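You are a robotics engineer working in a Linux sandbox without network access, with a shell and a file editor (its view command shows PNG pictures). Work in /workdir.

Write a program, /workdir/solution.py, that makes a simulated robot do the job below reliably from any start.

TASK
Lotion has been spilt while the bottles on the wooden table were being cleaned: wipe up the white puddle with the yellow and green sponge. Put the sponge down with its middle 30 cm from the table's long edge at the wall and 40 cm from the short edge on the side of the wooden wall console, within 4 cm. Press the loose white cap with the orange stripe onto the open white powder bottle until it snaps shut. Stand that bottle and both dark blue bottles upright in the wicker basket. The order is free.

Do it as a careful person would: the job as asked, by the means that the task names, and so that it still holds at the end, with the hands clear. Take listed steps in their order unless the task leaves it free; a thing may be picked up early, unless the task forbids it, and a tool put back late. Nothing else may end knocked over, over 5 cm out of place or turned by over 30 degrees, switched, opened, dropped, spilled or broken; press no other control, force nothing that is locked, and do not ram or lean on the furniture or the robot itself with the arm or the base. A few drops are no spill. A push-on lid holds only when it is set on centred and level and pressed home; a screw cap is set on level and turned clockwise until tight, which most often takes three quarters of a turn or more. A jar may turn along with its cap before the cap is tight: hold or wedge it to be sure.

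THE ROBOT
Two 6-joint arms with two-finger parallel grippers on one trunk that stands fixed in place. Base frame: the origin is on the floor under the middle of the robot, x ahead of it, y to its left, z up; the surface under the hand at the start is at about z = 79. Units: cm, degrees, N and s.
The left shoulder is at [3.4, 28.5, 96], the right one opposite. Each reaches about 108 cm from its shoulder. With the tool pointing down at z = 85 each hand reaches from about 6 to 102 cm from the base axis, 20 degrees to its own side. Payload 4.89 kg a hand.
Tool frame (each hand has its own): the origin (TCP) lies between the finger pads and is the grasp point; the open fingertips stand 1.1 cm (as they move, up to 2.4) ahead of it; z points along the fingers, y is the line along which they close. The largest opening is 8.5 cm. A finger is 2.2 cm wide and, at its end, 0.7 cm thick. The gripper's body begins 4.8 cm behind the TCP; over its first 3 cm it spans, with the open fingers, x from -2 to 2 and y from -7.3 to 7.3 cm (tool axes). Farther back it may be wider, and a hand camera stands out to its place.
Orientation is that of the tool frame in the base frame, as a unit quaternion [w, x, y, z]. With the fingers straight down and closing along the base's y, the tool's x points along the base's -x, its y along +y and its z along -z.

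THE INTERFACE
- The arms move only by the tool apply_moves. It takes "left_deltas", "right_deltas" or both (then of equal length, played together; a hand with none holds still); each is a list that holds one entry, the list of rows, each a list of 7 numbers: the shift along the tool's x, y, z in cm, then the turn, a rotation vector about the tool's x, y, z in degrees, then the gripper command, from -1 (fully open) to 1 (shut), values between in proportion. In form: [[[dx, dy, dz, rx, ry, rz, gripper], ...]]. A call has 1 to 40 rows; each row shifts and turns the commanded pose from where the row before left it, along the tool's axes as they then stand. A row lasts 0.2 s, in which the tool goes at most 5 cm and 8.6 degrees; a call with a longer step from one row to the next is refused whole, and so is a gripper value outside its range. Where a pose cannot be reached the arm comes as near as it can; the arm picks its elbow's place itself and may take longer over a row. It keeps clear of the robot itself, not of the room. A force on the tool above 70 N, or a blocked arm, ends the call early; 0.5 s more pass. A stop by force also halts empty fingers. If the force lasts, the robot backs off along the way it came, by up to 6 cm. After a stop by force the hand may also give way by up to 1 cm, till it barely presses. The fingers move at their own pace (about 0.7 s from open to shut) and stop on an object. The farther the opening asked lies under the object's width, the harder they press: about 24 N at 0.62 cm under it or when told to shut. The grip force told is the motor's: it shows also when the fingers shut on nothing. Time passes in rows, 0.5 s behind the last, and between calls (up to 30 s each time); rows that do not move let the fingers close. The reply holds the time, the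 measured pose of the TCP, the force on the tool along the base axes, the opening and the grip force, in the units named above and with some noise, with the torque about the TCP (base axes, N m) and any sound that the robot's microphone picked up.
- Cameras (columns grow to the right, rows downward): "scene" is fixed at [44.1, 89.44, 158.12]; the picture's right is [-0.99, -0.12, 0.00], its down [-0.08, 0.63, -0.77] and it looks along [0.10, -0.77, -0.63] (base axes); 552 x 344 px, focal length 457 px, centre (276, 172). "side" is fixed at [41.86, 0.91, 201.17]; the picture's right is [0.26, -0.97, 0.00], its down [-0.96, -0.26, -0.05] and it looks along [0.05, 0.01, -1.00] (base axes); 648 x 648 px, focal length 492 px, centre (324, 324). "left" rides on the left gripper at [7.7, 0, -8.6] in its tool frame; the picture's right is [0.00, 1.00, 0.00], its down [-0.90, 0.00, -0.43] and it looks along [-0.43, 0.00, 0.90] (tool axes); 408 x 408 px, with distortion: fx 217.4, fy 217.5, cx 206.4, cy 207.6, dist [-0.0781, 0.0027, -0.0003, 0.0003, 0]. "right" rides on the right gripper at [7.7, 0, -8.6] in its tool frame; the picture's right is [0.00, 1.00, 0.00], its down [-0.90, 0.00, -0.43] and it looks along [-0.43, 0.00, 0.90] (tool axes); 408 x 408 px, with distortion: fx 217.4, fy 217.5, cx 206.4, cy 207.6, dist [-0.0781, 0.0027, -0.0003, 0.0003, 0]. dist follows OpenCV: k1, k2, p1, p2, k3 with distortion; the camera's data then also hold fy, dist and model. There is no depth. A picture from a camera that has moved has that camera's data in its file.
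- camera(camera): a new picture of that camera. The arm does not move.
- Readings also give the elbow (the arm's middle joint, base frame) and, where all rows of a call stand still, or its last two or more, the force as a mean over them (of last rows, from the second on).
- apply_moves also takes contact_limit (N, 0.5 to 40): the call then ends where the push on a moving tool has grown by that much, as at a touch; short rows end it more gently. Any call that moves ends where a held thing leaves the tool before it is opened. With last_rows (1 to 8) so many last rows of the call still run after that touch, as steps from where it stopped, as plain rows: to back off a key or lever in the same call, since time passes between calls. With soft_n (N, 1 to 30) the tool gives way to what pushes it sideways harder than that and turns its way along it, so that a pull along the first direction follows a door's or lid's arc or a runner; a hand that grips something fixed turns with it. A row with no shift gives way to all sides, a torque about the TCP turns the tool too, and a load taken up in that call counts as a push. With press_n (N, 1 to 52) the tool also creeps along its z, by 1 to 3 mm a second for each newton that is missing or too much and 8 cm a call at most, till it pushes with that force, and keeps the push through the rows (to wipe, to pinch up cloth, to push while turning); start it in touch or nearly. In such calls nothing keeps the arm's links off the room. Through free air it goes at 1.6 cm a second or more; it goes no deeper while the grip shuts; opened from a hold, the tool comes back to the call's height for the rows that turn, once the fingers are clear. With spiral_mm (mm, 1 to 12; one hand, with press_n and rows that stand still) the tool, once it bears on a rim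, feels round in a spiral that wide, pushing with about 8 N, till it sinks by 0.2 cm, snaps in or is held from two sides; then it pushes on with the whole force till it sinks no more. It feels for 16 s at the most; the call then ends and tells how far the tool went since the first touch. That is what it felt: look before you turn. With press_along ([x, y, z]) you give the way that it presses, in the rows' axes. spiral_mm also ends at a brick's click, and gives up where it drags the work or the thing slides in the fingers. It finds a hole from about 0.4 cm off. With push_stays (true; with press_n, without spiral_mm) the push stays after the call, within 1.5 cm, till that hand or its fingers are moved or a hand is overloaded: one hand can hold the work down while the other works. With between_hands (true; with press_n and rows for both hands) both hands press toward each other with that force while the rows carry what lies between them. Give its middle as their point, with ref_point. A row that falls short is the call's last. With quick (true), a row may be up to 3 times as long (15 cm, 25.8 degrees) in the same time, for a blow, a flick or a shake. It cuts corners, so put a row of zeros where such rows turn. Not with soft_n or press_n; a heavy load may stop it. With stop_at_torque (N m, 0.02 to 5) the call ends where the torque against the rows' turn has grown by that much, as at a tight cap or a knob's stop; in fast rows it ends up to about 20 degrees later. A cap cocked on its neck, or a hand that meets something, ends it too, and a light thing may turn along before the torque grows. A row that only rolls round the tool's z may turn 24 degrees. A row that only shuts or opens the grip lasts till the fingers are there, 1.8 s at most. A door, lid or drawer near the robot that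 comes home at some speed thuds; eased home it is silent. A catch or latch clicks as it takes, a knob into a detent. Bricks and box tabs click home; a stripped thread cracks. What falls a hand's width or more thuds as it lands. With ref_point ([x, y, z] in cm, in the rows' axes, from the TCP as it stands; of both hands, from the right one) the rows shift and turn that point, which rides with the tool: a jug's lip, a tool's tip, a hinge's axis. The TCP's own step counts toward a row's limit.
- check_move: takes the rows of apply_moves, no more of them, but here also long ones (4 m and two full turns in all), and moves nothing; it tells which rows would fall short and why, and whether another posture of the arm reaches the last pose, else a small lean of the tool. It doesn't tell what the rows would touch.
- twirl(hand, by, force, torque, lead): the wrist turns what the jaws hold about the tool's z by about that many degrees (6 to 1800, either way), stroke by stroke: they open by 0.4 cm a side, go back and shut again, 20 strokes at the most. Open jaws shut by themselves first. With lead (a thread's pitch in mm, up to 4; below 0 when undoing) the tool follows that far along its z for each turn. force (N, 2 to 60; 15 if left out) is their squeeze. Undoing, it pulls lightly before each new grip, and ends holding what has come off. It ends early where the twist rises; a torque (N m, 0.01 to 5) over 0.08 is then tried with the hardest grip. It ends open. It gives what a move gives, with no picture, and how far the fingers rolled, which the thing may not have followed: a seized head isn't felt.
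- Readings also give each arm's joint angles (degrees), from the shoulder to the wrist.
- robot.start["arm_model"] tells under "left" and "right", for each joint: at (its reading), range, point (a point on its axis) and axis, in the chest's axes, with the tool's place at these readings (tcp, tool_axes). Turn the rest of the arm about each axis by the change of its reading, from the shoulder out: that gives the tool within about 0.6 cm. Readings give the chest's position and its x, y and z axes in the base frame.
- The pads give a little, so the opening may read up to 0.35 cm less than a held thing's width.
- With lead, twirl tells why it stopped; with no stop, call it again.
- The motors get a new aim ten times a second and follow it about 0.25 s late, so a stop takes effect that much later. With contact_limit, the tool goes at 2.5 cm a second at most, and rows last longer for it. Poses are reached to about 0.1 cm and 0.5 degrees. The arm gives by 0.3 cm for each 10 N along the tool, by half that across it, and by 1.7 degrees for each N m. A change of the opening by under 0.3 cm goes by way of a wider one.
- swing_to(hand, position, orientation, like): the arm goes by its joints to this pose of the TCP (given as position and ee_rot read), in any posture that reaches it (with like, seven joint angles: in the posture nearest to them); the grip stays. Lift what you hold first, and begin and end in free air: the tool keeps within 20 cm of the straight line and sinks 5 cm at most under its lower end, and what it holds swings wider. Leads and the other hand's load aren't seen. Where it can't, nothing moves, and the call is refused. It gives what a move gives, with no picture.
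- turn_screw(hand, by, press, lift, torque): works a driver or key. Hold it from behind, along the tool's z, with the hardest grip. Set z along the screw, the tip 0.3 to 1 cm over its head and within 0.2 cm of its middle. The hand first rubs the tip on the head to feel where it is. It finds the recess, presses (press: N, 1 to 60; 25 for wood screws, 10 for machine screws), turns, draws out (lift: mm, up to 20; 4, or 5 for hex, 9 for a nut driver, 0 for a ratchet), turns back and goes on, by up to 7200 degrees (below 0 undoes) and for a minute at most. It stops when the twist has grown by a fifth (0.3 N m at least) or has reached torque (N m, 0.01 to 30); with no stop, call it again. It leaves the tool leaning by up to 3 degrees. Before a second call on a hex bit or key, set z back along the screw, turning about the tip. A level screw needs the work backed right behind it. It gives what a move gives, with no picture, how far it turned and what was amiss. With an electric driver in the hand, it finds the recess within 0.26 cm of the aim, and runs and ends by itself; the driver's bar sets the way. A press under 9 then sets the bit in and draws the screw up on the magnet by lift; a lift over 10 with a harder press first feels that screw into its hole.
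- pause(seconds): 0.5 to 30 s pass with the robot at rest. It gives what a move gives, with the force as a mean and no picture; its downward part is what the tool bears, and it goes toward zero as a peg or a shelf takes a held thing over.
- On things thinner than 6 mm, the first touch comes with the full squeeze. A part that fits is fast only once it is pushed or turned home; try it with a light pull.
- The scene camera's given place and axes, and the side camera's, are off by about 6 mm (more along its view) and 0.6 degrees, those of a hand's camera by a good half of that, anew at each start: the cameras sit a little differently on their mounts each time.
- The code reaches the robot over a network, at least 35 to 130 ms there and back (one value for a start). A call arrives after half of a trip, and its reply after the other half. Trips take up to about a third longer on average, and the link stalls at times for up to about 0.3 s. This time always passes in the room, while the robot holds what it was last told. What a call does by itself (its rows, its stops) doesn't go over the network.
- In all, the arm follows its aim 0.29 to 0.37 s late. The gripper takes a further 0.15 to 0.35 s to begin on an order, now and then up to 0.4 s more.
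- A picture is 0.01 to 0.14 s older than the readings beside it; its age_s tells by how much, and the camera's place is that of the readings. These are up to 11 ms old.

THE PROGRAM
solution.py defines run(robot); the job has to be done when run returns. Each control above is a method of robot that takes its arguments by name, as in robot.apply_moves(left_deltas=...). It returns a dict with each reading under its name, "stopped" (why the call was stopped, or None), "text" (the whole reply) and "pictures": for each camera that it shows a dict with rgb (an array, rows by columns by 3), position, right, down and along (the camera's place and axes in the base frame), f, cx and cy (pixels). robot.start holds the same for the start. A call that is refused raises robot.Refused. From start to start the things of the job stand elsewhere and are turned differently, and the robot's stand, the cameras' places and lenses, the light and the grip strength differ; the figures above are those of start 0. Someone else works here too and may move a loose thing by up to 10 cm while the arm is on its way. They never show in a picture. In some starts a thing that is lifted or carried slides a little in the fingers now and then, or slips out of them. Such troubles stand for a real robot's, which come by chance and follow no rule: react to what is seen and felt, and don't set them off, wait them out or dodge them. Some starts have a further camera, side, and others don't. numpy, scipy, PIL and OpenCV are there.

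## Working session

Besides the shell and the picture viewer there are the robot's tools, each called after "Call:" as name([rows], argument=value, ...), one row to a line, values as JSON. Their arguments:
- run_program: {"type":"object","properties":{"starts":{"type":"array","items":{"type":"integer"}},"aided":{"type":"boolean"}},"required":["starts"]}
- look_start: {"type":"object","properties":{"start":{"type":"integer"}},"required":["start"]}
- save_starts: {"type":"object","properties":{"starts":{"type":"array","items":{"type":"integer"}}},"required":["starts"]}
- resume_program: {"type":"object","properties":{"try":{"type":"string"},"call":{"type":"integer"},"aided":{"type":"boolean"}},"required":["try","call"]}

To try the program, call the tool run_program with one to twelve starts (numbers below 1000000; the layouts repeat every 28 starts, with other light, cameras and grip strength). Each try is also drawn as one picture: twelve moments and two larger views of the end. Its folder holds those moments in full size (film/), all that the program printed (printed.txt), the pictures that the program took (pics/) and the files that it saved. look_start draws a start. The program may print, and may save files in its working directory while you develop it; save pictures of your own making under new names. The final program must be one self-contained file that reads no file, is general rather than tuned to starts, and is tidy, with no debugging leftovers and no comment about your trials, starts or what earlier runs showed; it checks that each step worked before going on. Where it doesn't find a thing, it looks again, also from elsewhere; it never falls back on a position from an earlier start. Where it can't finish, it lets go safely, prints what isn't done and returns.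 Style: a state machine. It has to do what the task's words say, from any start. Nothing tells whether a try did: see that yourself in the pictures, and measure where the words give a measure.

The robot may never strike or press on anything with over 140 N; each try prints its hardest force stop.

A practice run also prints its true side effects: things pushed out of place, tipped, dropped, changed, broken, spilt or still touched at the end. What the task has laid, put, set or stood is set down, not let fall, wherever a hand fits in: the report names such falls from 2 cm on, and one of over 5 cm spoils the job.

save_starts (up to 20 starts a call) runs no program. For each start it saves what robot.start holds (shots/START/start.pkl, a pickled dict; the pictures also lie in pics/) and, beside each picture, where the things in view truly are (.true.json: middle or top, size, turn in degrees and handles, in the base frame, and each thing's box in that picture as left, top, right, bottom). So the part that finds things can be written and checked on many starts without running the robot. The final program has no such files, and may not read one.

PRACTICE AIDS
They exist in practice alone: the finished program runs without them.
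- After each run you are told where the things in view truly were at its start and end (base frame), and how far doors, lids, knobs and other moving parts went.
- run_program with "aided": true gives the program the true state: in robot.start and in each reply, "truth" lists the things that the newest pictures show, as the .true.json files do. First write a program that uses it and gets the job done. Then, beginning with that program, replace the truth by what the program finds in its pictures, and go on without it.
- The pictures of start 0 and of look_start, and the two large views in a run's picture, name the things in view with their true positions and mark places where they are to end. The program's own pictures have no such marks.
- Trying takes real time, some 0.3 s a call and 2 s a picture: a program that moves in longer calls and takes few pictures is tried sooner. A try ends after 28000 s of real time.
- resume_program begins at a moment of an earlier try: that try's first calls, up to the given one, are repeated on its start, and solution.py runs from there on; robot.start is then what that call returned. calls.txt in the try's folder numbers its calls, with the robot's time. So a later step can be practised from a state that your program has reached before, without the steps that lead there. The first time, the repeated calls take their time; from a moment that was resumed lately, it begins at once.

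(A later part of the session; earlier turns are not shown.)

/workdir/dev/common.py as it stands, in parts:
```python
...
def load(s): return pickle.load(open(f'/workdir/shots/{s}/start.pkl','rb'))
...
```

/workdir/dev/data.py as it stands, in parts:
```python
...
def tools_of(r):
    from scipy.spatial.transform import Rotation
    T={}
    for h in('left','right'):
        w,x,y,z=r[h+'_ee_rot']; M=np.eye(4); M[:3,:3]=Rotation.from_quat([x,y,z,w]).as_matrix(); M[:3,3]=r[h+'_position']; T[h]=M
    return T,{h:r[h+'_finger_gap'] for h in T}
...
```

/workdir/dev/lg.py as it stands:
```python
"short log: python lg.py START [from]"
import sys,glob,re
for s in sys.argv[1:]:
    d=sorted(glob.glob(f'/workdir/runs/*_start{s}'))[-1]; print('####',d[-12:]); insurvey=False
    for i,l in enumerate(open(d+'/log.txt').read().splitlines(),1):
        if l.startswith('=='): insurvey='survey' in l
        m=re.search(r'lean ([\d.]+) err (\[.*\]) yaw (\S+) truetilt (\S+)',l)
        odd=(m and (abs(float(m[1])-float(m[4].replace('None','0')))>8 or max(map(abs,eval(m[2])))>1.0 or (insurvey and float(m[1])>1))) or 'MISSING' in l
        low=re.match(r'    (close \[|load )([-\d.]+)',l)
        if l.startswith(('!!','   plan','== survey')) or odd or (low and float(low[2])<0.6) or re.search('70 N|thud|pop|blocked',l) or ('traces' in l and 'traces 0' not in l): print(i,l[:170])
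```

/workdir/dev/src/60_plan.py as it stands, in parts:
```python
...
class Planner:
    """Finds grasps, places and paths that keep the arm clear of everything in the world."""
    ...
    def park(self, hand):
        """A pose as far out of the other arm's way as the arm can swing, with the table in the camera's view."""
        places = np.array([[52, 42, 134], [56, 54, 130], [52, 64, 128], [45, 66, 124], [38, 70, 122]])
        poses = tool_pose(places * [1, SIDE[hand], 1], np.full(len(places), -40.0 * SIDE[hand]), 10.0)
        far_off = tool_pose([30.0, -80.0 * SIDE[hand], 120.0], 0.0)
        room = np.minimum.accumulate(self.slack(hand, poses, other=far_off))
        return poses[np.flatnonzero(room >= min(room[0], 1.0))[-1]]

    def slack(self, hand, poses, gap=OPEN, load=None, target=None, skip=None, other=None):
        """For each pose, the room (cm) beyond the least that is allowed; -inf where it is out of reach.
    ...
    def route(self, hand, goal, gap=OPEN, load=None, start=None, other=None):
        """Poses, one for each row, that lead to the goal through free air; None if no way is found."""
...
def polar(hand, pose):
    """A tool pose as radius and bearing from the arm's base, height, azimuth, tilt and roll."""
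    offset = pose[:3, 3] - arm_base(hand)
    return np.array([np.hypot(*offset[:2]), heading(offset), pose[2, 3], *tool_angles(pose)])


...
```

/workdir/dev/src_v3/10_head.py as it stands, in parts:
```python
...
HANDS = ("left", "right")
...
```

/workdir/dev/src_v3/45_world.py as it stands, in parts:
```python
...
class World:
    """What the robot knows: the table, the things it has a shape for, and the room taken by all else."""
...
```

Call:
run_program(starts=[303,306,312,326,313,317,305,314,327,320,323,331], aided=true)

```text
start 303: the program ran to its end; ended at 1112 s after 595 calls; force stops 0; side effects: none; picture: runs/019_start303/film.png
truly, at the start (base frame, cm): sponge middle [36.2, -4.4, 80.6]; wooden table top [60.0, 10.0, 79.0], turned -90.0 degrees; powder bottle middle [71.9, 22.1, 86.3], turned 18.0 degrees; wicker basket middle [28.6, 48.3, 84.5], turned 90.0 degrees; lotion bottle middle [79.1, 11.0, 88.4], turned 70.0 degrees; lotion bottle middle [76.5, -2.2, 88.4], turned 65.0 degrees; bottle cap middle [79.1, 11.0, 97.5], turned 70.0 degrees; flip lid middle [83.5, 31.2, 96.9], turned to -0.0 degrees (shut 0.0, open 150.0); bottle cap middle [76.5, -2.2, 97.5], turned 65.0 degrees
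truly, at the end (base frame, cm): sponge middle [69.7, -24.2, 80.6]; wooden table top [60.0, 10.0, 79.0], turned -90.0 degrees; powder bottle middle [63.6, -0.1, 86.3], turned 31.0 degrees; wicker basket middle [28.6, 48.3, 84.5], turned 90.0 degrees; lotion bottle middle [31.1, 48.0, 89.2], turned 105.0 degrees; lotion bottle middle [28.8, 38.6, 89.2], turned -180.0 degrees; bottle cap middle [31.1, 48.0, 98.3], turned 105.0 degrees; wipes lid middle [43.9, -52.1, 84.5], turned to 163.2 degrees (shut 0.0, open 172.0); bottle cap middle [28.8, 38.6, 98.3], turned -180.0 degrees
truly, parts that move: flip lid turns from 0 (shut) to 150 (open) degrees: -0 at the start, -0 to -0 on the way, -0 at the end; wipes lid turns from 0 (shut) to 172 (open) degrees: 163.2 at the start, 163.2 to 163.2 on the way, 163.2 at the end; spray bottle trigger turns from 0 (shut) to 20 (open) degrees: -0 at the start, -0 to -0 on the way, -0 at the end
Trouble: the fingers met something on their way to the powder bottle
Trouble: the powder bottle left the fingers
Trouble: the fingers met something on their way to the powder bottle
Trouble: the fingers met something on their way to the powder bottle
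Trouble: the fingers met something on their way to the powder bottle
Trouble: the fingers met something on their way to the powder bottle
Trouble: the fingers met something on their way to the powder bottle
Trouble: the fingers met something on their way to the powder bottle
Not done: standing the powder bottle in the basket; standing the blue bottle in the basket.
calls 595 t 1111.6 cpu 104

start 306: the program ran to its end; ended at 350 s after 187 calls; force stops 0; side effects: none; picture: runs/019_start306/film.png
truly, at the start (base frame, cm): sponge middle [36.1, -4.8, 80.6]; wooden table top [70.0, 15.0, 79.0], turned -90.0 degrees; powder bottle middle [92.0, 20.7, 86.3], turned 121.0 degrees; wicker basket middle [49.5, 32.7, 84.5], turned 14.0 degrees; lotion bottle middle [81.1, 21.5, 88.4], turned 2.0 degrees; lotion bottle middle [101.4, 11.8, 88.4], turned -92.0 degrees; bottle cap middle [81.1, 21.5, 97.5], turned 2.0 degrees; wet wipe middle [55.1, -39.5, 82.6], its own corners [[49.1, -36.8, 81.6], [61.2, -38.2, 81.6], [61.6, -34.7, 82.7], [50.4, -35.7, 83.1]], 47% lying open; wet wipes pack middle [54.7, -40.8, 81.2], turned -7.0 degrees; wipes lid middle [53.9, -47.1, 84.5], turned to 163.2 degrees (shut 0.0, open 172.0); flip lid middle [90.0, 30.2, 96.9], turned to -0.0 degrees (shut 0.0, open 150.0)
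truly, at the end (base frame, cm): sponge middle [79.2, -19.3, 80.6]; wooden table top [70.0, 15.0, 79.0], turned -90.0 degrees; powder bottle middle [58.7, 34.9, 87.1], turned -74.0 degrees; wicker basket middle [49.5, 32.7, 84.5], turned 14.0 degrees; lotion bottle middle [40.1, 30.2, 89.2], turned -75.0 degrees; lotion bottle middle [49.5, 32.5, 89.2], turned -46.0 degrees
truly, parts that move: wipes lid turns from 0 (shut) to 172 (open) degrees: 163.2 at the start, 163.2 to 163.2 on the way, 163.2 at the end; flip lid turns from 0 (shut) to 150 (open) degrees: -0 at the start, -0 to -0 on the way, -0 at the end
The job is done.
calls 187 t 349.4 cpu 23

start 312: the program ran to its end; ended at 388 s after 202 calls; force stops 0; side effects: none; picture: runs/019_start312/film.png
truly, at the start (base frame, cm): sponge middle [41.5, -25.8, 80.6]; wooden table top [65.0, 10.0, 79.0], turned -90.0 degrees; powder bottle middle [99.9, -11.1, 86.3], turned 179.0 degrees; wicker basket middle [46.6, 10.5, 84.5], turned -168.0 degrees; lotion bottle middle [102.1, 6.4, 88.4], turned -90.0 degrees; lotion bottle middle [87.3, -22.2, 88.4], turned 47.0 degrees; wet wipe middle [50.1, -44.5, 82.6], its own corners [[44.1, -41.8, 81.6], [56.2, -43.3, 81.6], [56.6, -39.7, 82.7], [45.4, -40.7, 83.1]], 47% lying open; wet wipe middle [49.8, -44.8, 81.5], its own corners [[43.5, -45.0, 81.6], [55.8, -46.7, 81.7], [55.2, -51.5, 81.5], [42.9, -50.1, 81.5]], 66% lying open; wipes lid middle [48.9, -52.1, 84.5], turned to 163.2 degrees (shut 0.0, open 172.0); wet wipe middle [49.6, -46.8, 81.5], its own corners [[43.5, -45.0, 81.6], [55.8, -46.5, 81.6], [56.4, -41.6, 81.4], [44.1, -40.0, 81.4]], 67% lying open; wet wipes pack middle [49.7, -45.8, 81.2], turned -7.0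 degrees; bottle cap middle [87.3, -22.2, 97.5], turned 47.0 degrees; bottle cap middle [72.0, 7.0, 81.0], turned -90.0 degrees
truly, at the end (base frame, cm): sponge middle [74.4, -24.7, 80.6]; wooden table top [65.0, 10.0, 79.0], turned -90.0 degrees; powder bottle middle [46.6, 10.3, 87.1], turned -95.0 degrees; wicker basket middle [46.6, 10.5, 84.5], turned -168.0 degrees; lotion bottle middle [55.8, 13.0, 89.2], turned -109.0 degrees; lotion bottle middle [37.3, 8.6, 89.2], turned 102.0 degrees; wipes lid middle [48.9, -52.1, 84.5], turned to 163.2 degrees (shut 0.0, open 172.0)
truly, parts that move: wipes lid turns from 0 (shut) to 172 (open) degrees: 163.2 at the start, 163.2 to 163.2 on the way, 163.2 at the end; flip lid turns from 0 (shut) to 150 (open) degrees: -0 at the start, -0 to -0 on the way, -0 at the end
The job is done.
calls 202 t 387.3 cpu 17

start 326: the program ran to its end; ended at 336 s after 187 calls; force stops 0; side effects: none; picture: runs/019_start326/film.png
truly, at the start (base frame, cm): sponge middle [51.3, -13.7, 80.6]; wooden table top [70.0, 15.0, 79.0], turned -90.0 degrees; powder bottle middle [90.4, 34.4, 86.3], turned -49.0 degrees; wicker basket middle [48.5, 22.9, 84.5], turned 60.0 degrees; lotion bottle middle [85.8, 8.8, 88.4], turned 124.0 degrees; lotion bottle middle [83.6, -4.0, 88.4], turned 13.0 degrees; bottle cap middle [83.6, -4.0, 97.5], turned 13.0 degrees; nail brush middle [80.0, 47.0, 80.7], turned -20.0 degrees; bottle cap middle [85.8, 8.8, 97.5], turned 124.0 degrees; wet wipe middle [55.1, -39.5, 82.6], its own corners [[49.1, -36.8, 81.6], [61.2, -38.2, 81.6], [61.6, -34.7, 82.7], [50.4, -35.7, 83.1]], 47% lying open; wet wipe middle [54.8, -39.8, 81.5], its own corners [[48.5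, -40.0, 81.6], [60.8, -41.7, 81.7], [60.2, -46.5, 81.5], [47.9, -45.1, 81.5]], 66% lying open; bottle cap middle [77.0, 12.0, 81.0], turned -90.0 degrees; wet wipes pack middle [54.7, -40.8, 81.2], turned -7.0 degrees; flip lid middle [100.9, 30.2, 96.9], turned to -0.0 degrees (shut 0.0, open 150.0); wipes lid middle [53.9, -47.1, 84.5], turned to 163.2 degrees (shut 0.0, open 172.0)
truly, at the end (base frame, cm): sponge middle [79.2, -19.6, 80.6]; wooden table top [70.0, 15.0, 79.0], turned -90.0 degrees; powder bottle middle [48.4, 23.0, 87.1], turned -29.0 degrees; wicker basket middle [48.5, 22.9, 84.5], turned 60.0 degrees; lotion bottle middle [43.7, 14.6, 89.2], turned 152.0 degrees; lotion bottle middle [53.2, 31.3, 89.2], turned -28.0 degrees
truly, parts that move: flip lid turns from 0 (shut) to 150 (open) degrees: -0 at the start, -0 to -0 on the way, -0 at the end; wipes lid turns from 0 (shut) to 172 (open) degrees: 163.2 at the start, 163.2 to 163.2 on the way, 163.2 at the end
The job is done.
calls 187 t 335.3 cpu 17

start 313: the program ran to its end; ended at 352 s after 192 calls; force stops 0; side effects: none; picture: runs/019_start313/film.png
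truly, at the start (base frame, cm): sponge middle [40.3, -17.6, 80.6]; wooden table top [65.0, 15.0, 79.0], turned -90.0 degrees; powder bottle middle [96.4, 6.5, 86.3], turned 100.0 degrees; wicker basket middle [45.8, 17.3, 84.5], turned -117.0 degrees; lotion bottle middle [75.2, 1.2, 88.4], turned 6.0 degrees; lotion bottle middle [94.5, -33.6, 88.4], turned 159.0 degrees; bottle cap middle [75.2, 1.2, 97.5], turned 6.0 degrees; wet wipe middle [50.1, -39.5, 82.6], its own corners [[44.1, -36.8, 81.6], [56.2, -38.3, 81.6], [56.6, -34.7, 82.7], [45.4, -35.7, 83.1]], 47% lying open; wipes lid middle [48.9, -47.1, 84.5], turned to 163.2 degrees (shut 0.0, open 172.0); wet wipe middle [49.6, -41.8, 81.5], its own corners [[43.5, -40.0, 81.6], [55.8, -41.5, 81.6], [56.4, -36.6, 81.4], [44.1, -35.0, 81.4]], 67% lying open; flip lid middle [88.5, 18.6, 96.9], turned to -0.0 degrees (shut 0.0, open 150.0); wet wipes pack middle [49.7, -40.8, 81.2], turned -7.0 degrees; bottle cap middle [72.0, 12.0, 81.0], turned -90.0 degrees
truly, at the end (base frame, cm): sponge middle [74.4, -19.7, 80.6]; wooden table top [65.0, 15.0, 79.0], turned -90.0 degrees; powder bottle middle [46.5, 17.8, 87.1], turned 138.0 degrees; wicker basket middle [45.8, 17.3, 84.5], turned -117.0 degrees; lotion bottle middle [49.9, 25.8, 89.2], turned -13.0 degrees; lotion bottle middle [41.6, 9.1, 89.2], turned 152.0 degrees
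truly, parts that move: wipes lid turns from 0 (shut) to 172 (open) degrees: 163.2 at the start, 163.2 to 163.2 on the way, 163.2 at the end; flip lid turns from 0 (shut) to 150 (open) degrees: -0 at the start, -0 to -0 on the way, -0 at the end
The job is done.
calls 192 t 351.3 cpu 23

start 317: the program ran to its end; ended at 382 s after 200 calls; force stops 0; side effects: none; picture: runs/019_start317/film.png
truly, at the start (base frame, cm): sponge middle [30.3, -13.1, 80.6]; wooden table top [65.0, 15.0, 79.0], turned -90.0 degrees; powder bottle middle [100.5, -11.2, 86.3], turned -31.0 degrees; wicker basket middle [34.5, 16.1, 84.5], turned 85.0 degrees; lotion bottle middle [85.8, -11.6, 88.4], turned 58.0 degrees; lotion bottle middle [77.5, -31.8, 88.4], turned -57.0 degrees; bottle cap middle [77.5, -31.8, 97.5], turned -57.0 degrees; wet wipe middle [50.1, -39.5, 82.6], its own corners [[44.1, -36.8, 81.6], [56.2, -38.3, 81.6], [56.6, -34.7, 82.7], [45.4, -35.7, 83.1]], 47% lying open; bottle cap middle [85.8, -11.6, 97.5], turned 58.0 degrees; wet wipe middle [49.6, -41.8, 81.5], its own corners [[43.5, -40.0, 81.6], [55.8, -41.5, 81.6], [56.4, -36.6, 81.4], [44.1, -35.0, 81.4]], 67% lying open; wet wipes pack middle [49.7, -40.8, 81.2], turned -7.0 degrees; wipes lid middle [48.9, -47.1, 84.5], turned to 163.2 degrees (shut 0.0, open 172.0)
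truly, at the end (base frame, cm): sponge middle [74.3, -19.9, 80.6]; wooden table top [65.0, 15.0, 79.0], turned -90.0 degrees; powder bottle middle [34.4, 15.8, 87.1], turned 175.0 degrees; wicker basket middle [34.5, 16.1, 84.5], turned 85.0 degrees; lotion bottle middle [33.5, 6.7, 89.2], turned -4.0 degrees; lotion bottle middle [35.5, 25.6, 89.2], turned 172.0 degrees
truly, parts that move: wipes lid turns from 0 (shut) to 172 (open) degrees: 163.2 at the start, 163.2 to 163.2 on the way, 163.2 at the end; flip lid turns from 0 (shut) to 150 (open) degrees: -0 at the start, -0 to -0 on the way, -0 at the end
The job is done.
calls 200 t 381.2 cpu 15

start 305: the program ran to its end; ended at 333 s after 186 calls; force stops 0; side effects: none; picture: runs/019_start305/film.png
truly, at the start (base frame, cm): sponge middle [32.4, -23.2, 80.6]; wooden table top [65.0, 15.0, 79.0], turned -90.0 degrees; powder bottle middle [100.6, 28.9, 86.3], turned -123.0 degrees; wicker basket middle [44.7, 28.6, 84.5], turned -141.0 degrees; lotion bottle middle [88.4, -0.4, 88.4], turned -126.0 degrees; lotion bottle middle [89.1, -19.2, 88.4], turned -149.0 degrees; flip lid middle [81.9, 30.2, 96.9], turned to -0.0 degrees (shut 0.0, open 150.0); bottle cap middle [89.1, -19.2, 97.5], turned -149.0 degrees; wet wipe middle [50.1, -39.5, 82.6], its own corners [[44.1, -36.8, 81.6], [56.2, -38.2, 81.6], [56.6, -34.7, 82.7], [45.4, -35.7, 83.1]], 47% lying open; bottle cap middle [88.4, -0.4, 97.5], turned -126.0 degrees; wet wipes pack middle [49.7, -40.8, 81.2], turned -7.0 degrees; lotion bottle middle [81.9, 30.2, 87.7], turned -90.0 degrees; wipes lid middle [48.9, -47.1, 84.5], turned to 163.2 degrees (shut 0.0, open 172.0); bottle cap middle [72.0, 12.0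, 81.0], turned -90.0 degrees
truly, at the end (base frame, cm): sponge middle [74.3, -19.8, 80.6]; wooden table top [65.0, 15.0, 79.0], turned -90.0 degrees; powder bottle middle [44.8, 28.5, 87.1], turned 110.0 degrees; wicker basket middle [44.7, 28.6, 84.5], turned -141.0 degrees; lotion bottle middle [52.2, 34.5, 89.2], turned -53.0 degrees; lotion bottle middle [37.1, 22.5, 89.2], turned -49.0 degrees; bottle cap middle [52.2, 34.5, 98.3], turned -53.0 degrees
truly, parts that move: flip lid turns from 0 (shut) to 150 (open) degrees: -0 at the start, -0 to -0 on the way, -0 at the end; wipes lid turns from 0 (shut) to 172 (open) degrees: 163.2 at the start, 163.2 to 163.2 on the way, 163.2 at the end
The job is done.
calls 186 t 332.4 cpu 22

start 314: the program ran to its end; ended at 390 s after 199 calls; force stops 0; side effects: none; picture: runs/019_start314/film.png
truly, at the start (base frame, cm): sponge middle [39.4, -13.9, 80.6]; wooden table top [65.0, 10.0, 79.0], turned -90.0 degrees; powder bottle middle [93.0, -7.2, 86.3], turned -9.0 degrees; wicker basket middle [47.4, 31.2, 84.5], turned 12.0 degrees; lotion bottle middle [79.6, -8.7, 88.4], turned -126.0 degrees; lotion bottle middle [87.3, 1.4, 88.4], turned 123.0 degrees; bottle cap middle [79.6, -8.7, 97.5], turned -126.0 degrees; wet wipe middle [50.1, -44.5, 82.6], its own corners [[44.1, -41.8, 81.6], [56.2, -43.3, 81.6], [56.6, -39.7, 82.7], [45.4, -40.7, 83.1]], 47% lying open; wet wipes pack middle [49.7, -45.8, 81.2], turned -7.0 degrees; wipes lid middle [48.9, -52.1, 84.5], turned to 163.2 degrees (shut 0.0, open 172.0)
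truly, at the end (base frame, cm): sponge middle [74.3, -24.5, 80.6]; wooden table top [65.0, 10.0, 79.0], turned -90.0 degrees; powder bottle middle [47.2, 31.0, 87.1], turned -62.0 degrees; wicker basket middle [47.4, 31.2, 84.5], turned 12.0 degrees; lotion bottle middle [38.0, 29.1, 89.2], turned -77.0 degrees; lotion bottle middle [56.5, 33.4, 89.2], turned 100.0 degrees; wipes lid middle [48.9, -52.1, 84.5], turned to 163.2 degrees (shut 0.0, open 172.0)
truly, parts that move: wipes lid turns from 0 (shut) to 172 (open) degrees: 163.2 at the start, 163.2 to 163.2 on the way, 163.2 at the end; flip lid turns from 0 (shut) to 150 (open) degrees: -0 at the start, -0 to -0 on the way, -0 at the end
The job is done.
calls 199 t 389.8 cpu 16

start 327: the program ran to its end; ended at 349 s after 188 calls; force stops 0; side effects: none; picture: runs/019_start327/film.png
truly, at the start (base frame, cm): sponge middle [54.8, 10.6, 80.6]; wooden table top [70.0, 15.0, 79.0], turned -90.0 degrees; powder bottle middle [96.6, 3.6, 86.3], turned -29.0 degrees; wicker basket middle [50.9, 38.6, 84.5], turned 9.0 degrees; lotion bottle middle [103.6, -9.3, 88.4], turned -16.0 degrees; lotion bottle middle [85.6, 16.1, 88.4], turned 166.0 degrees; wet wipe middle [55.1, -39.5, 82.6], its own corners [[49.1, -36.8, 81.6], [61.2, -38.2, 81.6], [61.6, -34.7, 82.7], [50.4, -35.7, 83.1]], 47% lying open; bottle cap middle [85.6, 16.1, 97.5], turned 166.0 degrees; wet wipes pack middle [54.7, -40.8, 81.2], turned -7.0 degrees; flip lid middle [93.5, 33.5, 96.9], turned to -0.0 degrees (shut 0.0, open 150.0); wipes lid middle [53.9, -47.1, 84.5], turned to 163.2 degrees (shut 0.0, open 172.0); nail brush middle [80.0, 47.0, 80.7], turned -20.0 degrees; bottle cap middle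 [77.0, 12.0, 81.0], turned -90.0 degrees
truly, at the end (base frame, cm): sponge middle [79.4, -19.7, 80.6]; wooden table top [70.0, 15.0, 79.0], turned -90.0 degrees; powder bottle middle [50.9, 38.4, 87.1], turned 84.0 degrees; wicker basket middle [50.9, 38.6, 84.5], turned 9.0 degrees; lotion bottle middle [42.1, 37.1, 89.2], turned 98.0 degrees; lotion bottle middle [60.2, 40.0, 89.2], turned -79.0 degrees; bottle cap middle [42.1, 37.1, 98.3], turned 98.0 degrees; bottle cap middle [50.9, 38.4, 94.8], turned -96.0 degrees; bottle cap middle [60.2, 40.0, 98.3], turned -79.0 degrees
truly, parts that move: flip lid turns from 0 (shut) to 150 (open) degrees: -0 at the start, -0 to -0 on the way, -0 at the end; wipes lid turns from 0 (shut) to 172 (open) degrees: 163.2 at the start, 163.2 to 163.2 on the way, 163.2 at the end
The job is done.
calls 188 t 348.2 cpu 15

start 320: the program ran to its end; ended at 376 s after 194 calls; force stops 0; side effects: none; picture: runs/019_start320/film.png
truly, at the start (base frame, cm): sponge middle [37.1, -28.0, 80.6]; wooden table top [60.0, 10.0, 79.0], turned -90.0 degrees; powder bottle middle [85.0, -7.5, 86.3], turned -142.0 degrees; wicker basket middle [35.2, 0.4, 84.5], turned 95.0 degrees; lotion bottle middle [68.2, -1.8, 88.4], turned -180.0 degrees; lotion bottle middle [96.4, -13.6, 88.4], turned -105.0 degrees; wet wipe middle [45.1, -44.5, 82.6], its own corners [[39.1, -41.8, 81.6], [51.2, -43.2, 81.6], [51.6, -39.7, 82.7], [40.4, -40.7, 83.1]], 47% lying open; wipes lid middle [43.9, -52.1, 84.5], turned to 163.2 degrees (shut 0.0, open 172.0); wet wipe middle [44.6, -46.8, 81.5], its own corners [[38.5, -45.0, 81.6], [50.9, -46.5, 81.6], [51.4, -41.6, 81.4], [39.1, -40.0, 81.4]], 67% lying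 open; bottle cap middle [68.2, -1.8, 97.5], turned -179.0 degrees; wet wipes pack middle [44.7, -45.8, 81.2], turned -7.0 degrees
truly, at the end (base frame, cm): sponge middle [69.6, -24.4, 80.6]; wooden table top [60.0, 10.0, 79.0], turned -90.0 degrees; powder bottle middle [34.8, 0.1, 87.1], turned -174.0 degrees; wicker basket middle [35.2, 0.4, 84.5], turned 95.0 degrees; lotion bottle middle [34.0, 9.9, 89.2], turned -176.0 degrees; lotion bottle middle [35.7, -9.1, 89.2], turned 4.0 degrees; wipes lid middle [43.9, -52.1, 84.5], turned to 163.2 degrees (shut 0.0, open 172.0)
truly, parts that move: wipes lid turns from 0 (shut) to 172 (open) degrees: 163.2 at the start, 163.2 to 163.2 on the way, 163.2 at the end; flip lid turns from 0 (shut) to 150 (open) degrees: -0 at the start, -0 to -0 on the way, -0 at the end
The job is done.
calls 194 t 375.8 cpu 14

start 323: the program ran to its end; ended at 388 s after 202 calls; force stops 0; side effects: none; picture: runs/019_start323/film.png
truly, at the start (base frame, cm): sponge middle [44.0, -19.6, 80.6]; wooden table top [65.0, 10.0, 79.0], turned -90.0 degrees; powder bottle middle [85.1, -8.2, 86.3], turned 149.0 degrees; wicker basket middle [44.0, 32.2, 84.5], turned 165.0 degrees; lotion bottle middle [83.3, 5.5, 88.4], turned -58.0 degrees; lotion bottle middle [102.1, -31.0, 88.4], turned 74.0 degrees; wet wipe middle [50.1, -44.5, 82.6], its own corners [[44.1, -41.8, 81.6], [56.2, -43.3, 81.6], [56.6, -39.7, 82.7], [45.4, -40.7, 83.1]], 47% lying open; bottle cap middle [83.3, 5.5, 97.5], turned -58.0 degrees; wet wipe middle [49.6, -46.8, 81.5], its own corners [[43.5, -45.0, 81.6], [55.8, -46.5, 81.6], [56.4, -41.6, 81.4], [44.1, -40.0, 81.4]], 67% lying open; wet wipes pack middle [49.7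, -45.8, 81.2], turned -7.0 degrees; wipes lid middle [48.9, -52.1, 84.5], turned to 163.2 degrees (shut 0.0, open 172.0)
truly, at the end (base frame, cm): sponge middle [74.4, -24.8, 80.6]; wooden table top [65.0, 10.0, 79.0], turned -90.0 degrees; powder bottle middle [43.7, 32.2, 87.1], turned -116.0 degrees; wicker basket middle [44.0, 32.2, 84.5], turned 165.0 degrees; lotion bottle middle [53.1, 29.8, 89.2], turned 76.0 degrees; lotion bottle middle [36.6, 33.9, 89.2], turned -149.0 degrees; wipes lid middle [48.9, -52.1, 84.5], turned to 163.2 degrees (shut 0.0, open 172.0); bottle cap middle [36.6, 33.9, 98.3], turned -149.0 degrees
truly, parts that move: wipes lid turns from 0 (shut) to 172 (open) degrees: 163.2 at the start, 163.2 to 163.2 on the way, 163.2 at the end; flip lid turns from 0 (shut) to 150 (open) degrees: -0 at the start, -0 to -0 on the way, -0 at the end; spray bottle trigger turns from 0 (shut) to 20 (open) degrees: -0 at the start, -0 to -0 on the way, -0 at the end
The job is done.
calls 202 t 387.2 cpu 21

start 331: the program ran to its end; ended at 10 s after 1 calls; force stops 0; side effects: sponge was laid on the spill, not wiped over it; picture: runs/019_start331/film.png
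truly, at the start (base frame, cm): sponge middle [36.2, -4.4, 80.6]; wooden table top [60.0, 10.0, 79.0], turned -90.0 degrees; powder bottle middle [71.9, 22.1, 86.3], turned 18.0 degrees; wicker basket middle [28.6, 48.3, 84.5], turned 90.0 degrees; lotion bottle middle [79.1, 11.0, 88.4], turned 70.0 degrees; lotion bottle middle [76.5, -2.2, 88.4], turned 65.0 degrees; flip lid middle [83.5, 31.2, 96.9], turned to -0.0 degrees (shut 0.0, open 150.0); nail brush middle [70.0, 42.0, 80.7], turned -20.0 degrees; lotion bottle middle [83.5, 31.2, 87.7], turned -90.0 degrees; face cloth middle [64.1, 65.9, 79.3], its own corners [[47.8, 80.9, 79.4], [49.1, 50.7, 79.4], [79.5, 51.5, 79.3], [78.1, 81.6, 79.6]], 100% lying open; lid middle [91.0, 45.0, 83.8], turned -60.0 degrees; spray bottle trigger middle [89.1, 78.5, 101.5], turned to -0.0 degrees (shut 0.0, open 20.0); bottle cap middle [79.1, 11.0, 97.5], turned 70.0 degrees; face cream jar middle [91.0, 45.0, 81.5], turned -60.0 degrees
truly, at the end (base frame, cm): sponge middle [36.2, -4.4, 80.6]; wooden table top [60.0, 10.0, 79.0], turned -90.0 degrees; powder bottle middle [71.9, 22.1, 86.3], turned 18.0 degrees; wicker basket middle [28.6, 48.3, 84.5], turned 90.0 degrees; lotion bottle middle [79.1, 11.0, 88.4], turned 70.0 degrees; lotion bottle middle [76.5, -2.2, 88.4], turned 65.0 degrees; flip lid middle [83.5, 31.2, 96.9], turned to -0.0 degrees (shut 0.0, open 150.0); nail brush middle [70.0, 42.0, 80.7], turned -20.0 degrees; lotion bottle middle [83.5, 31.2, 87.7], turned -90.0 degrees; face cloth middle [64.1, 65.9, 79.3], its own corners [[47.8, 80.9, 79.4], [49.1, 50.7, 79.4], [79.5, 51.5, 79.3], [78.1, 81.6, 79.6]], 100% lying open; lid middle [91.0, 45.0, 83.8], turned -60.0 degrees; spray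 bottle trigger middle [89.1, 78.5, 101.5], turned to -0.0 degrees (shut 0.0, open 20.0); bottle cap middle [79.1, 11.0, 97.5], turned 70.0 degrees; face cream jar middle [91.0, 45.0, 81.5], turned -60.0 degrees
truly, parts that move: flip lid turns from 0 (shut) to 150 (open) degrees: -0 at the start, -0 to -0 on the way, -0 at the end; spray bottle trigger turns from 0 (shut) to 20 (open) degrees: -0 at the start, -0 to -0 on the way, -0 at the end
Trouble: no free way for the left arm
Trouble: no free way for the left arm
Trouble: no free way for the left arm
Trouble: no free way for the left arm
Trouble: no free way for the left arm
Not done: everything, since the table was not found.
calls 1 t 10.4 cpu 6
```

```bash
cd /workdir/dev; python lg.py 303 306 312 326 313 317 305 314 327 320 323 | grep -v "== survey $" ; head -20 ../runs/019_start331/log.txt; cat ../runs/019_start331/calls.txt | cut -c1-300
```

```text
#### 019_start303
37    plan cap cap left 0.4 [-90.0, -0.0, 0.0] 4.1
70    plan powder bottle put left 0.7 [18.0, 45.0, 0.0] 4.1
82 !! take the fingers met something on their way to the powder bottle
86 == survey powder bottle
120    plan powder bottle put right 1.0 [18.0, 30.0, 0.0] 4.1
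140 !! put the powder bottle left the fingers
144 == survey powder bottle
178    plan powder bottle put right 1.1 [14.0, 30.0, 0.0] 4.1
190 !! take the fingers met something on their way to the powder bottle
194 == survey powder bottle
228    plan powder bottle put left 1.6 [14.0, 15.0, 0.0] 4.1
240 !! take the fingers met something on their way to the powder bottle
243 == survey powder bottle
279    plan powder bottle put left 4.7 [14.0, -20.0, 0.0] 4.1
291 !! take the fingers met something on their way to the powder bottle
294 == survey powder bottle
330    plan powder bottle put right 5.6 [-10.0, 45.0, 0.0] 4.1
342 !! take the fingers met something on their way to the powder bottle
346 == survey powder bottle
380    plan powder bottle put left 8.1 [-154.0, -40.0, 0.0] 4.1
392 !! take the fingers met something on their way to the powder bottle
395 == survey powder bottle
431    plan powder bottle put right 7.0 [39.0, 45.0, 0.0] 4.1
443 !! take the fingers met something on their way to the powder bottle
447 == survey powder bottle
481    plan other blue bottle put left 0.7 [-8.0, 15.0, 0.0] 4.1
512    plan blue bottle put left 0.5 [71.0, 30.0, 0.0] 4.1
543    plan sponge wipe right 0.1 [-39.0, -0.0, 0.0] 6.4
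589    plan powder bottle relay right 6.6 [15.0, 65.0, 0.0] 4.1
621    plan powder bottle relay right 4.5 [30.0, -0.0, 0.0] 4.1
651    plan powder bottle relay right 4.5 [31.0, -0.0, -0.0] 4.1
710     blue bottle MISSING
743     blue bottle MISSING
776     blue bottle MISSING
809     blue bottle MISSING
#### 019_start306
40    plan cap cap left 2.5 [90.0, 15.0, 0.0] 4.1
73    plan blue bottle put left 1.2 [-2.0, 45.0, 0.0] 4.1
106    plan other blue bottle put left 0.6 [46.0, -0.0, 0.0] 4.1
136    plan powder bottle put left 8.0 [-149.0, -40.0, 0.0] 7.0
169    plan sponge wipe right 0.1 [110.0, -0.0, 0.0] 6.4
#### 019_start312
40    plan powder bottle put right 0.5 [-2.0, 30.0, 0.0] 4.1
71    plan cap cap left 6.2 [-90.0, 15.0, 0.0] 4.1
107    plan other blue bottle put right 0.1 [48.0, 15.0, 0.0] 4.1
139    plan blue bottle put left 2.7 [-0.0, 45.0, 0.0] 4.1
173    plan sponge wipe right 0.2 [-33.0, -0.0, 0.0] 6.4
202     traces 14 [57.9, -21.3, 79.0]
#### 019_start326
40    plan powder bottle put left 0.1 [-48.0, -0.0, 0.0] 4.1
71    plan cap cap left 6.9 [-0.0, 15.0, 0.0] 7.0
105    plan other blue bottle put left 0.1 [-56.0, 15.0, 0.0] 4.1
139    plan blue bottle put left 0.5 [14.0, 15.0, 0.0] 4.1
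169    plan sponge wipe right 0.1 [-48.0, -0.0, 0.0] 6.4
#### 019_start313
40    plan powder bottle put left 3.1 [10.0, 30.0, 0.0] 7.0
70    plan cap cap left 0.1 [-90.0, -0.0, 0.0] 4.1
105    plan other blue bottle put right 0.1 [-22.0, 15.0, 0.0] 4.1
138    plan blue bottle put left 0.1 [7.0, 15.0, 0.0] 4.1
172    plan sponge wipe right 0.0 [-8.0, -0.0, 0.0] 6.4
#### 019_start317
40    plan powder bottle put right 4.8 [149.0, -40.0, 0.0] 4.1
73    plan cap cap left 0.1 [-89.0, -0.0, 0.0] 4.1
109    plan blue bottle put right 0.1 [59.0, 15.0, 0.0] 4.1
142    plan other blue bottle put right 0.1 [-58.0, -0.0, 0.0] 4.1
174    plan sponge wipe right 0.3 [90.0, -0.0, 0.0] 6.4
#### 019_start305
40    plan powder bottle put left 3.5 [34.0, 30.0, 0.0] 4.1
71    plan cap cap left 0.1 [-89.0, -0.0, 0.0] 4.1
104    plan other blue bottle put left 0.8 [-50.0, 30.0, 0.0] 4.1
136    plan blue bottle put right 0.1 [30.0, 15.0, 0.0] 4.1
168    plan sponge wipe right 1.0 [-60.0, -0.0, 0.0] 6.4
#### 019_start314
40    plan powder bottle put right 3.2 [81.0, 30.0, 0.0] 7.0
70    plan cap cap left 0.1 [-90.0, -0.0, 0.0] 4.1
105    plan other blue bottle put left 0.2 [-59.0, 15.0, 0.0] 4.1
138    plan blue bottle put left 0.9 [-4.0, 15.0, 0.0] 4.1
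168    plan sponge wipe right 0.0 [50.0, -0.0, 0.0] 6.4
196     traces 10 [63.6, -19.9, 79.0]
#### 019_start327
40    plan powder bottle put left 0.5 [-28.0, 30.0, 0.0] 4.1
71    plan cap cap left 4.0 [90.0, 15.0, 0.0] 4.1
104    plan blue bottle put left 0.1 [-15.0, 15.0, 0.0] 4.1
137    plan other blue bottle put right 1.4 [14.0, 45.0, 0.0] 4.1
170    plan sponge wipe right 0.4 [56.0, -0.0, 0.0] 6.4
#### 019_start320
40    plan powder bottle put right 0.1 [37.0, 15.0, 0.0] 4.1
71    plan cap cap left 2.4 [-90.0, 15.0, 0.0] 4.1
108    plan blue bottle put right 0.8 [-15.0, 30.0, 0.0] 4.1
141    plan other blue bottle put left 0.1 [0.0, -0.0, 0.0] 4.1
175    plan sponge wipe right 1.2 [-103.0, -0.0, 0.0] 6.4
#### 019_start323
40    plan powder bottle put left 0.5 [-30.0, 15.0, 0.0] 4.1
71    plan cap cap left 1.6 [-90.0, -0.0, 0.0] 4.1
106    plan blue bottle put left 0.1 [-56.0, 15.0, 0.0] 4.1
138    plan other blue bottle put right 0.8 [-2.0, 30.0, 0.0] 4.1
172    plan sponge wipe right 0.0 [-29.0, -0.0, 0.0] 6.4
199     traces 27 [61.6, -12.6, 79.0]
== survey 
!! survey no free way for the left arm
== recover 
== survey 
!! survey no free way for the left arm
== recover 
== survey 
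!! survey no free way for the left arm
== recover 
== survey 
!! survey no free way for the left arm
== recover 
== survey 
1 10.4 r 16 [51.88, -41.9, 134.01] F [0.7, 0.6, -0.3] gap 8.54 0.1   
1 10.4 s apply_moves
```

Call:
save_starts(starts=[331,303])

```text
shots/331: start.pkl, pics/000_scene.true.json, pics/000_right.true.json, pics/000_left.true.json, pics/000_side.true.json
shots/303: start.pkl, pics/000_scene.true.json, pics/000_right.true.json, pics/000_left.true.json, pics/000_side.true.json
```

```bash
cd /workdir/dev; sed -n 37,84p ../runs/019_start303/log.txt | cut -c1-200; sed -n 120,142p ../runs/019_start303/log.txt | cut -c1-200; sed -n 178,192p ../runs/019_start303/log.txt | cut -c1-200; sed -n 228,242p ../runs/019_start303/log.txt | cut -c1-200; python - <<'E'
import pickle
for s in (331,303):
    d=pickle.load(open(f'/workdir/shots/{s}/start.pkl','rb'))
    print({k:v for k,v in d.items() if k not in('pictures','text','arm_model','truth')},{c:p['position'] for c,p in d['pictures'].items()})
E
```

```text
   plan cap cap left 0.4 [-90.0, -0.0, 0.0] 4.1
== take cap
28 57.8 l 1 [52.1, 42.16, 133.97] F [0.06, 0.13, -0.06] gap 6.91 0.0   
29 62.6 l 20 [67.18, 6.87, 89.18] F [-0.5, -0.5, -0.4] gap 6.91 0.0   
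30 pic scene 13
31 pic side 14
32 pic left 15
    close [0.8, 84.0]
    cap [67.1, 7.0, 81.0] yaw 90 lean 0.0 err [0.07, -0.04, 0.05] yaw -0 truetilt 0
33 64.1 l 2 [67.08, 6.9, 87.92] F [-0.5, -0.9, -1.5] gap 6.91 0.2   
34 67.4 l 13 [67.02, 7.0, 82.25] F [0.2, 0.5, -0.1] gap 6.91 0.1 {'contact_limit': 6}  
35 pic left 16
36 69.0 l 1 [67.02, 7.0, 82.25] F [-0.21, -0.25, 0.04] gap 4.09 24.3   
== cap cap
37 70.4 l 3 [66.93, 6.97, 83.74] F [0.2, 0.2, -0.4] gap 4.09 25.5   
38 71.7 l 3 [66.93, 6.98, 83.75] F [-0.07, -0.24, 0.02] gap 4.09 25.1   
39 73.0 l 3 [66.99, 6.99, 85.27] F [-0.3, 0.1, -0.5] gap 4.09 24.7   
== seat_cap cap
40 80.7 l 34 [77.57, 23.9, 100.19] F [-0.4, 0.9, -0.1] gap 4.09 24.9   
41 pic scene 17
42 pic side 18
43 pic left 19
    load 0.67
    cap [77.6, 23.9, 99.0] yaw -162 lean 2.7 err [0.02, 0.01, 0.03] yaw 0 truetilt 0
    close [0.96, 109.0]
    powder bottle [71.9, 22.1, 86.4] yaw 18 lean 0.0 err [0.05, 0.01, 0.05] yaw 0 truetilt 0
44 83.4 l 6 [71.89, 22.08, 98.21] F [-0.8, 0.8, 0.7] gap 4.09 24.1   
45 84.3 l 1 [71.92, 22.07, 97.62] F [-0.3, -0.5, -0.1] gap 4.09 24.7   
46 87.6 l 17 [71.89, 22.01, 95.41] F [-0.6, 0.9, 2.8] gap 4.09 24.8 {'contact_limit': 5} stopped in row 13 (left hand): the force on the tool changed by as much as was a 
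47 90.7 l 12 [71.94, 22.04, 95.16] F [-2.21, 0.91, 15.45] gap 4.09 24.9 {'press_n': 18, 'press_along': [0.04405335635105219, 0.002909183909975144, 0.9990249438543493]}  snap
48 92.7 l 1 [71.94, 22.05, 95.17] F [-0.17, 0.42, 0.6] gap 6.94 0.2   
49 94.0 l 3 [71.94, 22.05, 95.17] F [-0.01, -0.03, -0.08] gap 6.94 0.1   
50 96.3 l 8 [71.57, 22.0, 101.36] F [0.5, -0.3, 0.1] gap 6.94 0.0   
   plan powder bottle put left 0.7 [18.0, 45.0, 0.0] 4.1
== take powder bottle
51 101.6 l 14 [67.16, 20.56, 95.28] F [0.8, -0.2, 0.3] gap 6.94 0.1   
52 102.7 l 2 [67.22, 20.64, 96.13] F [-0.9, -0.4, 0.4] gap 6.94 0.0   
53 pic scene 20
54 pic side 21
55 pic left 22
    close [0.89, 181.0]
    powder bottle [72.1, 22.1, 87.6] yaw 17 lean 0.0 err [0.13, 0.01, 0.05] yaw -1 truetilt 0
56 104.4 l 3 [68.32, 20.97, 94.33] F [-1.1, -0.7, -0.5] gap 6.94 0.0   
57 107.6 l 13 [71.71, 21.99, 90.86] F [-0.4, -0.4, 0.0] gap 6.94 0.1 {'contact_limit': 6} stopped in row 13 (left hand): the force on the tool changed by as much as was a 
58 109.6 l 6 [68.28, 20.91, 95.06] F [0.6, 0.4, 0.8] gap 6.94 0.1   
!! take the fingers met something on their way to the powder bottle
== recover powder bottle
59 110.9 l 1 [68.29, 20.91, 95.07] F [-0.2, 0.06, 0.02] gap 8.51 0.1   
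   plan powder bottle put right 1.0 [18.0, 30.0, 0.0] 4.1
== take powder bottle
87 164.6 r 1 [38.1, -70.04, 122.08] F [-0.23, -0.21, 0.05] gap 6.91 0.1   
88 172.5 r 35 [69.45, 21.22, 97.77] F [1.1, 0.0, 0.3] gap 6.91 0.0   
89 pic scene 36
90 pic side 37
91 pic right 38
    close [0.85, 179.0]
    powder bottle [72.7, 22.2, 87.6] yaw 17 lean 0.0 err [0.07, -0.01, 0.05] yaw -1 truetilt 0
92 174.0 r 2 [70.19, 21.36, 96.59] F [-0.2, -1.2, -0.1] gap 6.91 0.1   
93 177.3 r 13 [72.86, 22.19, 92.07] F [-1.2, -0.8, 4.3] gap 6.91 0.1 {'contact_limit': 6}  
94 178.5 r 2 [72.76, 22.21, 91.96] F [1.1, -0.1, 16.4] gap 6.91 0.2   
95 179.6 r 2 [72.72, 22.28, 91.95] F [1.0, -1.4, 25.6] gap 6.91 0.0   
96 180.7 r 2 [72.61, 22.24, 91.95] F [0.9, -1.2, 39.3] gap 6.91 0.0   
97 181.8 r 2 [72.68, 22.18, 91.92] F [1.3, -0.3, 49.4] gap 6.91 0.2   
98 pic right 39
99 184.1 r 1 [72.67, 22.29, 91.91] F [0.75, 1.03, 49.35] gap 4.04 24.5   
== put powder bottle
100 185.9 r 5 [72.64, 22.19, 91.98] F [-0.6, 1.0, 4.5] gap 4.0 23.8   
101 188.3 r 26 [72.61, 22.07, 106.35] F [1.8, -0.7, -0.4] gap 0.0 13.2  stopped in row 9 (right hand): the held thing left the tool; the commanded pose  
!! put the powder bottle left the fingers
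== recover powder bottle
102 190.3 r 1 [72.53, 22.12, 106.41] F [0.12, 0.08, 0.09] gap 8.52 0.0   
   plan powder bottle put right 1.1 [14.0, 30.0, 0.0] 4.1
== take powder bottle
130 247.6 r 1 [37.66, -69.86, 122.09] F [0.11, 0.04, -0.17] gap 6.92 0.2   
131 255.5 r 35 [69.62, 21.34, 97.22] F [0.6, -0.4, 0.6] gap 6.92 0.1   
132 pic scene 53
133 pic side 54
134 pic right 55
    close [0.84, 173.0]
    powder bottle [73.0, 22.2, 87.6] yaw 14 lean 0.0 err [0.06, -0.02, 0.05] yaw -1 truetilt 0
135 257.1 r 2 [70.25, 21.52, 96.12] F [-0.3, -0.8, 0.3] gap 6.92 0.0   
136 260.3 r 13 [72.81, 22.29, 91.82] F [-1.5, 0.0, 1.9] gap 6.92 0.0 {'contact_limit': 6} stopped in row 13 (right hand): the force on the tool changed by as much as was  
137 262.2 r 6 [70.13, 21.5, 96.08] F [0.4, -0.4, -0.4] gap 6.92 0.1   
!! take the fingers met something on their way to the powder bottle
== recover powder bottle
138 263.8 r 1 [70.12, 21.5, 96.08] F [-0.12, -0.01, 0.15] gap 8.54 0.1   
   plan powder bottle put left 1.6 [14.0, 15.0, 0.0] 4.1
== take powder bottle
166 322.0 l 1 [51.69, 41.9, 133.91] F [0.55, -0.02, -0.07] gap 6.93 0.1   
167 326.8 l 20 [70.97, 21.8, 98.04] F [-0.5, 0.2, -0.3] gap 6.93 0.1   
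168 pic scene 69
169 pic side 70
170 pic left 71
    close [0.89, 164.0]
    powder bottle [73.1, 22.3, 87.6] yaw 14 lean 0.0 err [0.12, 0.01, 0.05] yaw -1 truetilt 0
171 328.3 l 2 [71.49, 21.98, 96.64] F [0.4, -0.7, 0.0] gap 6.93 0.1   
172 331.7 l 13 [73.02, 22.32, 91.59] F [0.5, 0.4, 1.9] gap 6.93 0.1 {'contact_limit': 6} stopped in row 13 (left hand): the force on the tool changed by as much as was a 
173 333.6 l 6 [71.73, 21.83, 96.56] F [0.9, 0.2, 0.5] gap 6.93 0.0   
!! take the fingers met something on their way to the powder bottle
== recover powder bottle
174 336.6 r 11 [37.83, -69.98, 131.74] F [-1.2, 0.3, 0.0] gap 8.54 0.1   
{'stopped': None, 'time': 0.0, 'left_position': [62.57, 47.82, 115.23], 'left_ee_rot': [0.0, 0.0, 1.0, 0.0], 'left_force': [0.4, -0.3, -0.2], 'left_wrist_torque': [0.03, 0.03, -0.01], 'left_finger_gap': 8.55, 'left_grip_force': 0.1, 'left_joint angles': [-19.5, 8.2, 0.0, 79.7, 88.0, 90.0, -19.5], 'left_elbow': [11.92, 43.42, 138.27], 'right_position': [38.19, -6.92, 122.34], 'right_ee_rot': [0.0, 0.0, 1.0, 0.0], 'right_force': [0.6, 0.6, -0.7], 'right_wrist_torque': [0.0, 0.0, -0.02], 'right_finger_gap': 8.54, 'right_grip_force': 0.0, 'right_joint angles': [31.1, -3.6, 0.0, 81.6, 78.1, 90.0, 31.1], 'right_elbow': [3.39, -42.78, 138.68], 'chest position': [0.03, 0.02, 96.0], 'chest axes': [[1.0, -0.0002, 0.0], [0.0002, 1.0, 0.0], [0.0, 0.0, 1.0]]} {'scene': array([-30.83,  65.12, 204.75]), 'right': array([ 30.61,  -6.87, 131.  ]), 'left': array([ 54.91,  47.8 , 123.93]), 'side': array([ 80.  ,  28.63, 231.87])}
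{'stopped': None, 'time': 0.0, 'left_position': [48.2, 28.62, 119.51], 'left_ee_rot': [0.0, 0.0, 1.0, 0.0], 'left_force': [-0.4, 1.0, 0.3], 'left_wrist_torque': [0.02, -0.01, -0.02], 'left_finger_gap': 8.51, 'left_grip_force': 0.0, 'left_joint angles': [-0.1, -8.9, 0.0, 90.5, 81.6, 90.0, -0.1], 'left_elbow': [-0.73, 41.18, 137.92], 'right_position': [38.42, -5.48, 119.43], 'right_ee_rot': [0.0, 0.0, 1.0, 0.0], 'right_force': [0.5, -0.2, -0.2], 'right_wrist_torque': [0.0, -0.01, -0.01], 'right_finger_gap': 8.5, 'right_grip_force': 0.0, 'right_joint angles': [32.5, -2.6, 0.0, 85.0, 82.4, 90.0, 32.5], 'right_elbow': [3.94, -42.26, 138.38], 'chest position': [0.0, -0.0, 95.99], 'chest axes': [[1.0, -0.0002, 0.0], [0.0002, 1.0, 0.0], [0.0, 0.0, 1.0]]} {'scene': array([ 42.03, 112.12, 198.8 ]), 'right': array([ 30.84,  -5.46, 128.09]), 'left': array([ 40.52,  28.64, 128.21]), 'side': array([ 76.13,  28.6 , 196.23])}
```

```bash
cd /workdir/dev; cat > t_start.py <<'E'
from replay import *
for s in sys.argv[1:]:
    d=pickle.load(open(f'/workdir/shots/{s}/start.pkl','rb')); W=World(); W.fixed_cameras=[p['position'] for c,p in d['pictures'].items() if c not in HANDS]
    T,G=tools_of(d); P=Planner(W,T)
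    for h in HANDS:
        g=P.park(h); print(s,h,T[h][:3,3],g[:3,3],P.slack(h,np.array([T[h],g])).round(2)); print(P.rooms.round(2)); r=P.route(h,g); print(r is not None and len(r))
        print(polar(h,T[h]).round(1),polar(h,g).round(1))
E
python t_start.py 331
```

```text
331 left [ 62.57  47.82 115.23] [ 52.  42. 134.] [ 0.45 -0.12]
[[ 7.13  0.45 13.72 26.57]
 [25.73 -0.12 12.75 28.09]]
False
[ 56.9   5.9 115.2  -0.   -0.    0. ] [ 46.   0. 134. -40.  10.   0.]
331 right [ 38.19  -6.92 122.34] [ 52. -42. 134.] [ 7.23 -0.12]
[[14.24  7.23 16.06 26.57]
 [25.73 -0.12 12.75 38.67]]
15
[ 47.6  47.5 122.3  -0.   -0.    0. ] [ 46.   0. 134.  40.  10.   0.]
```

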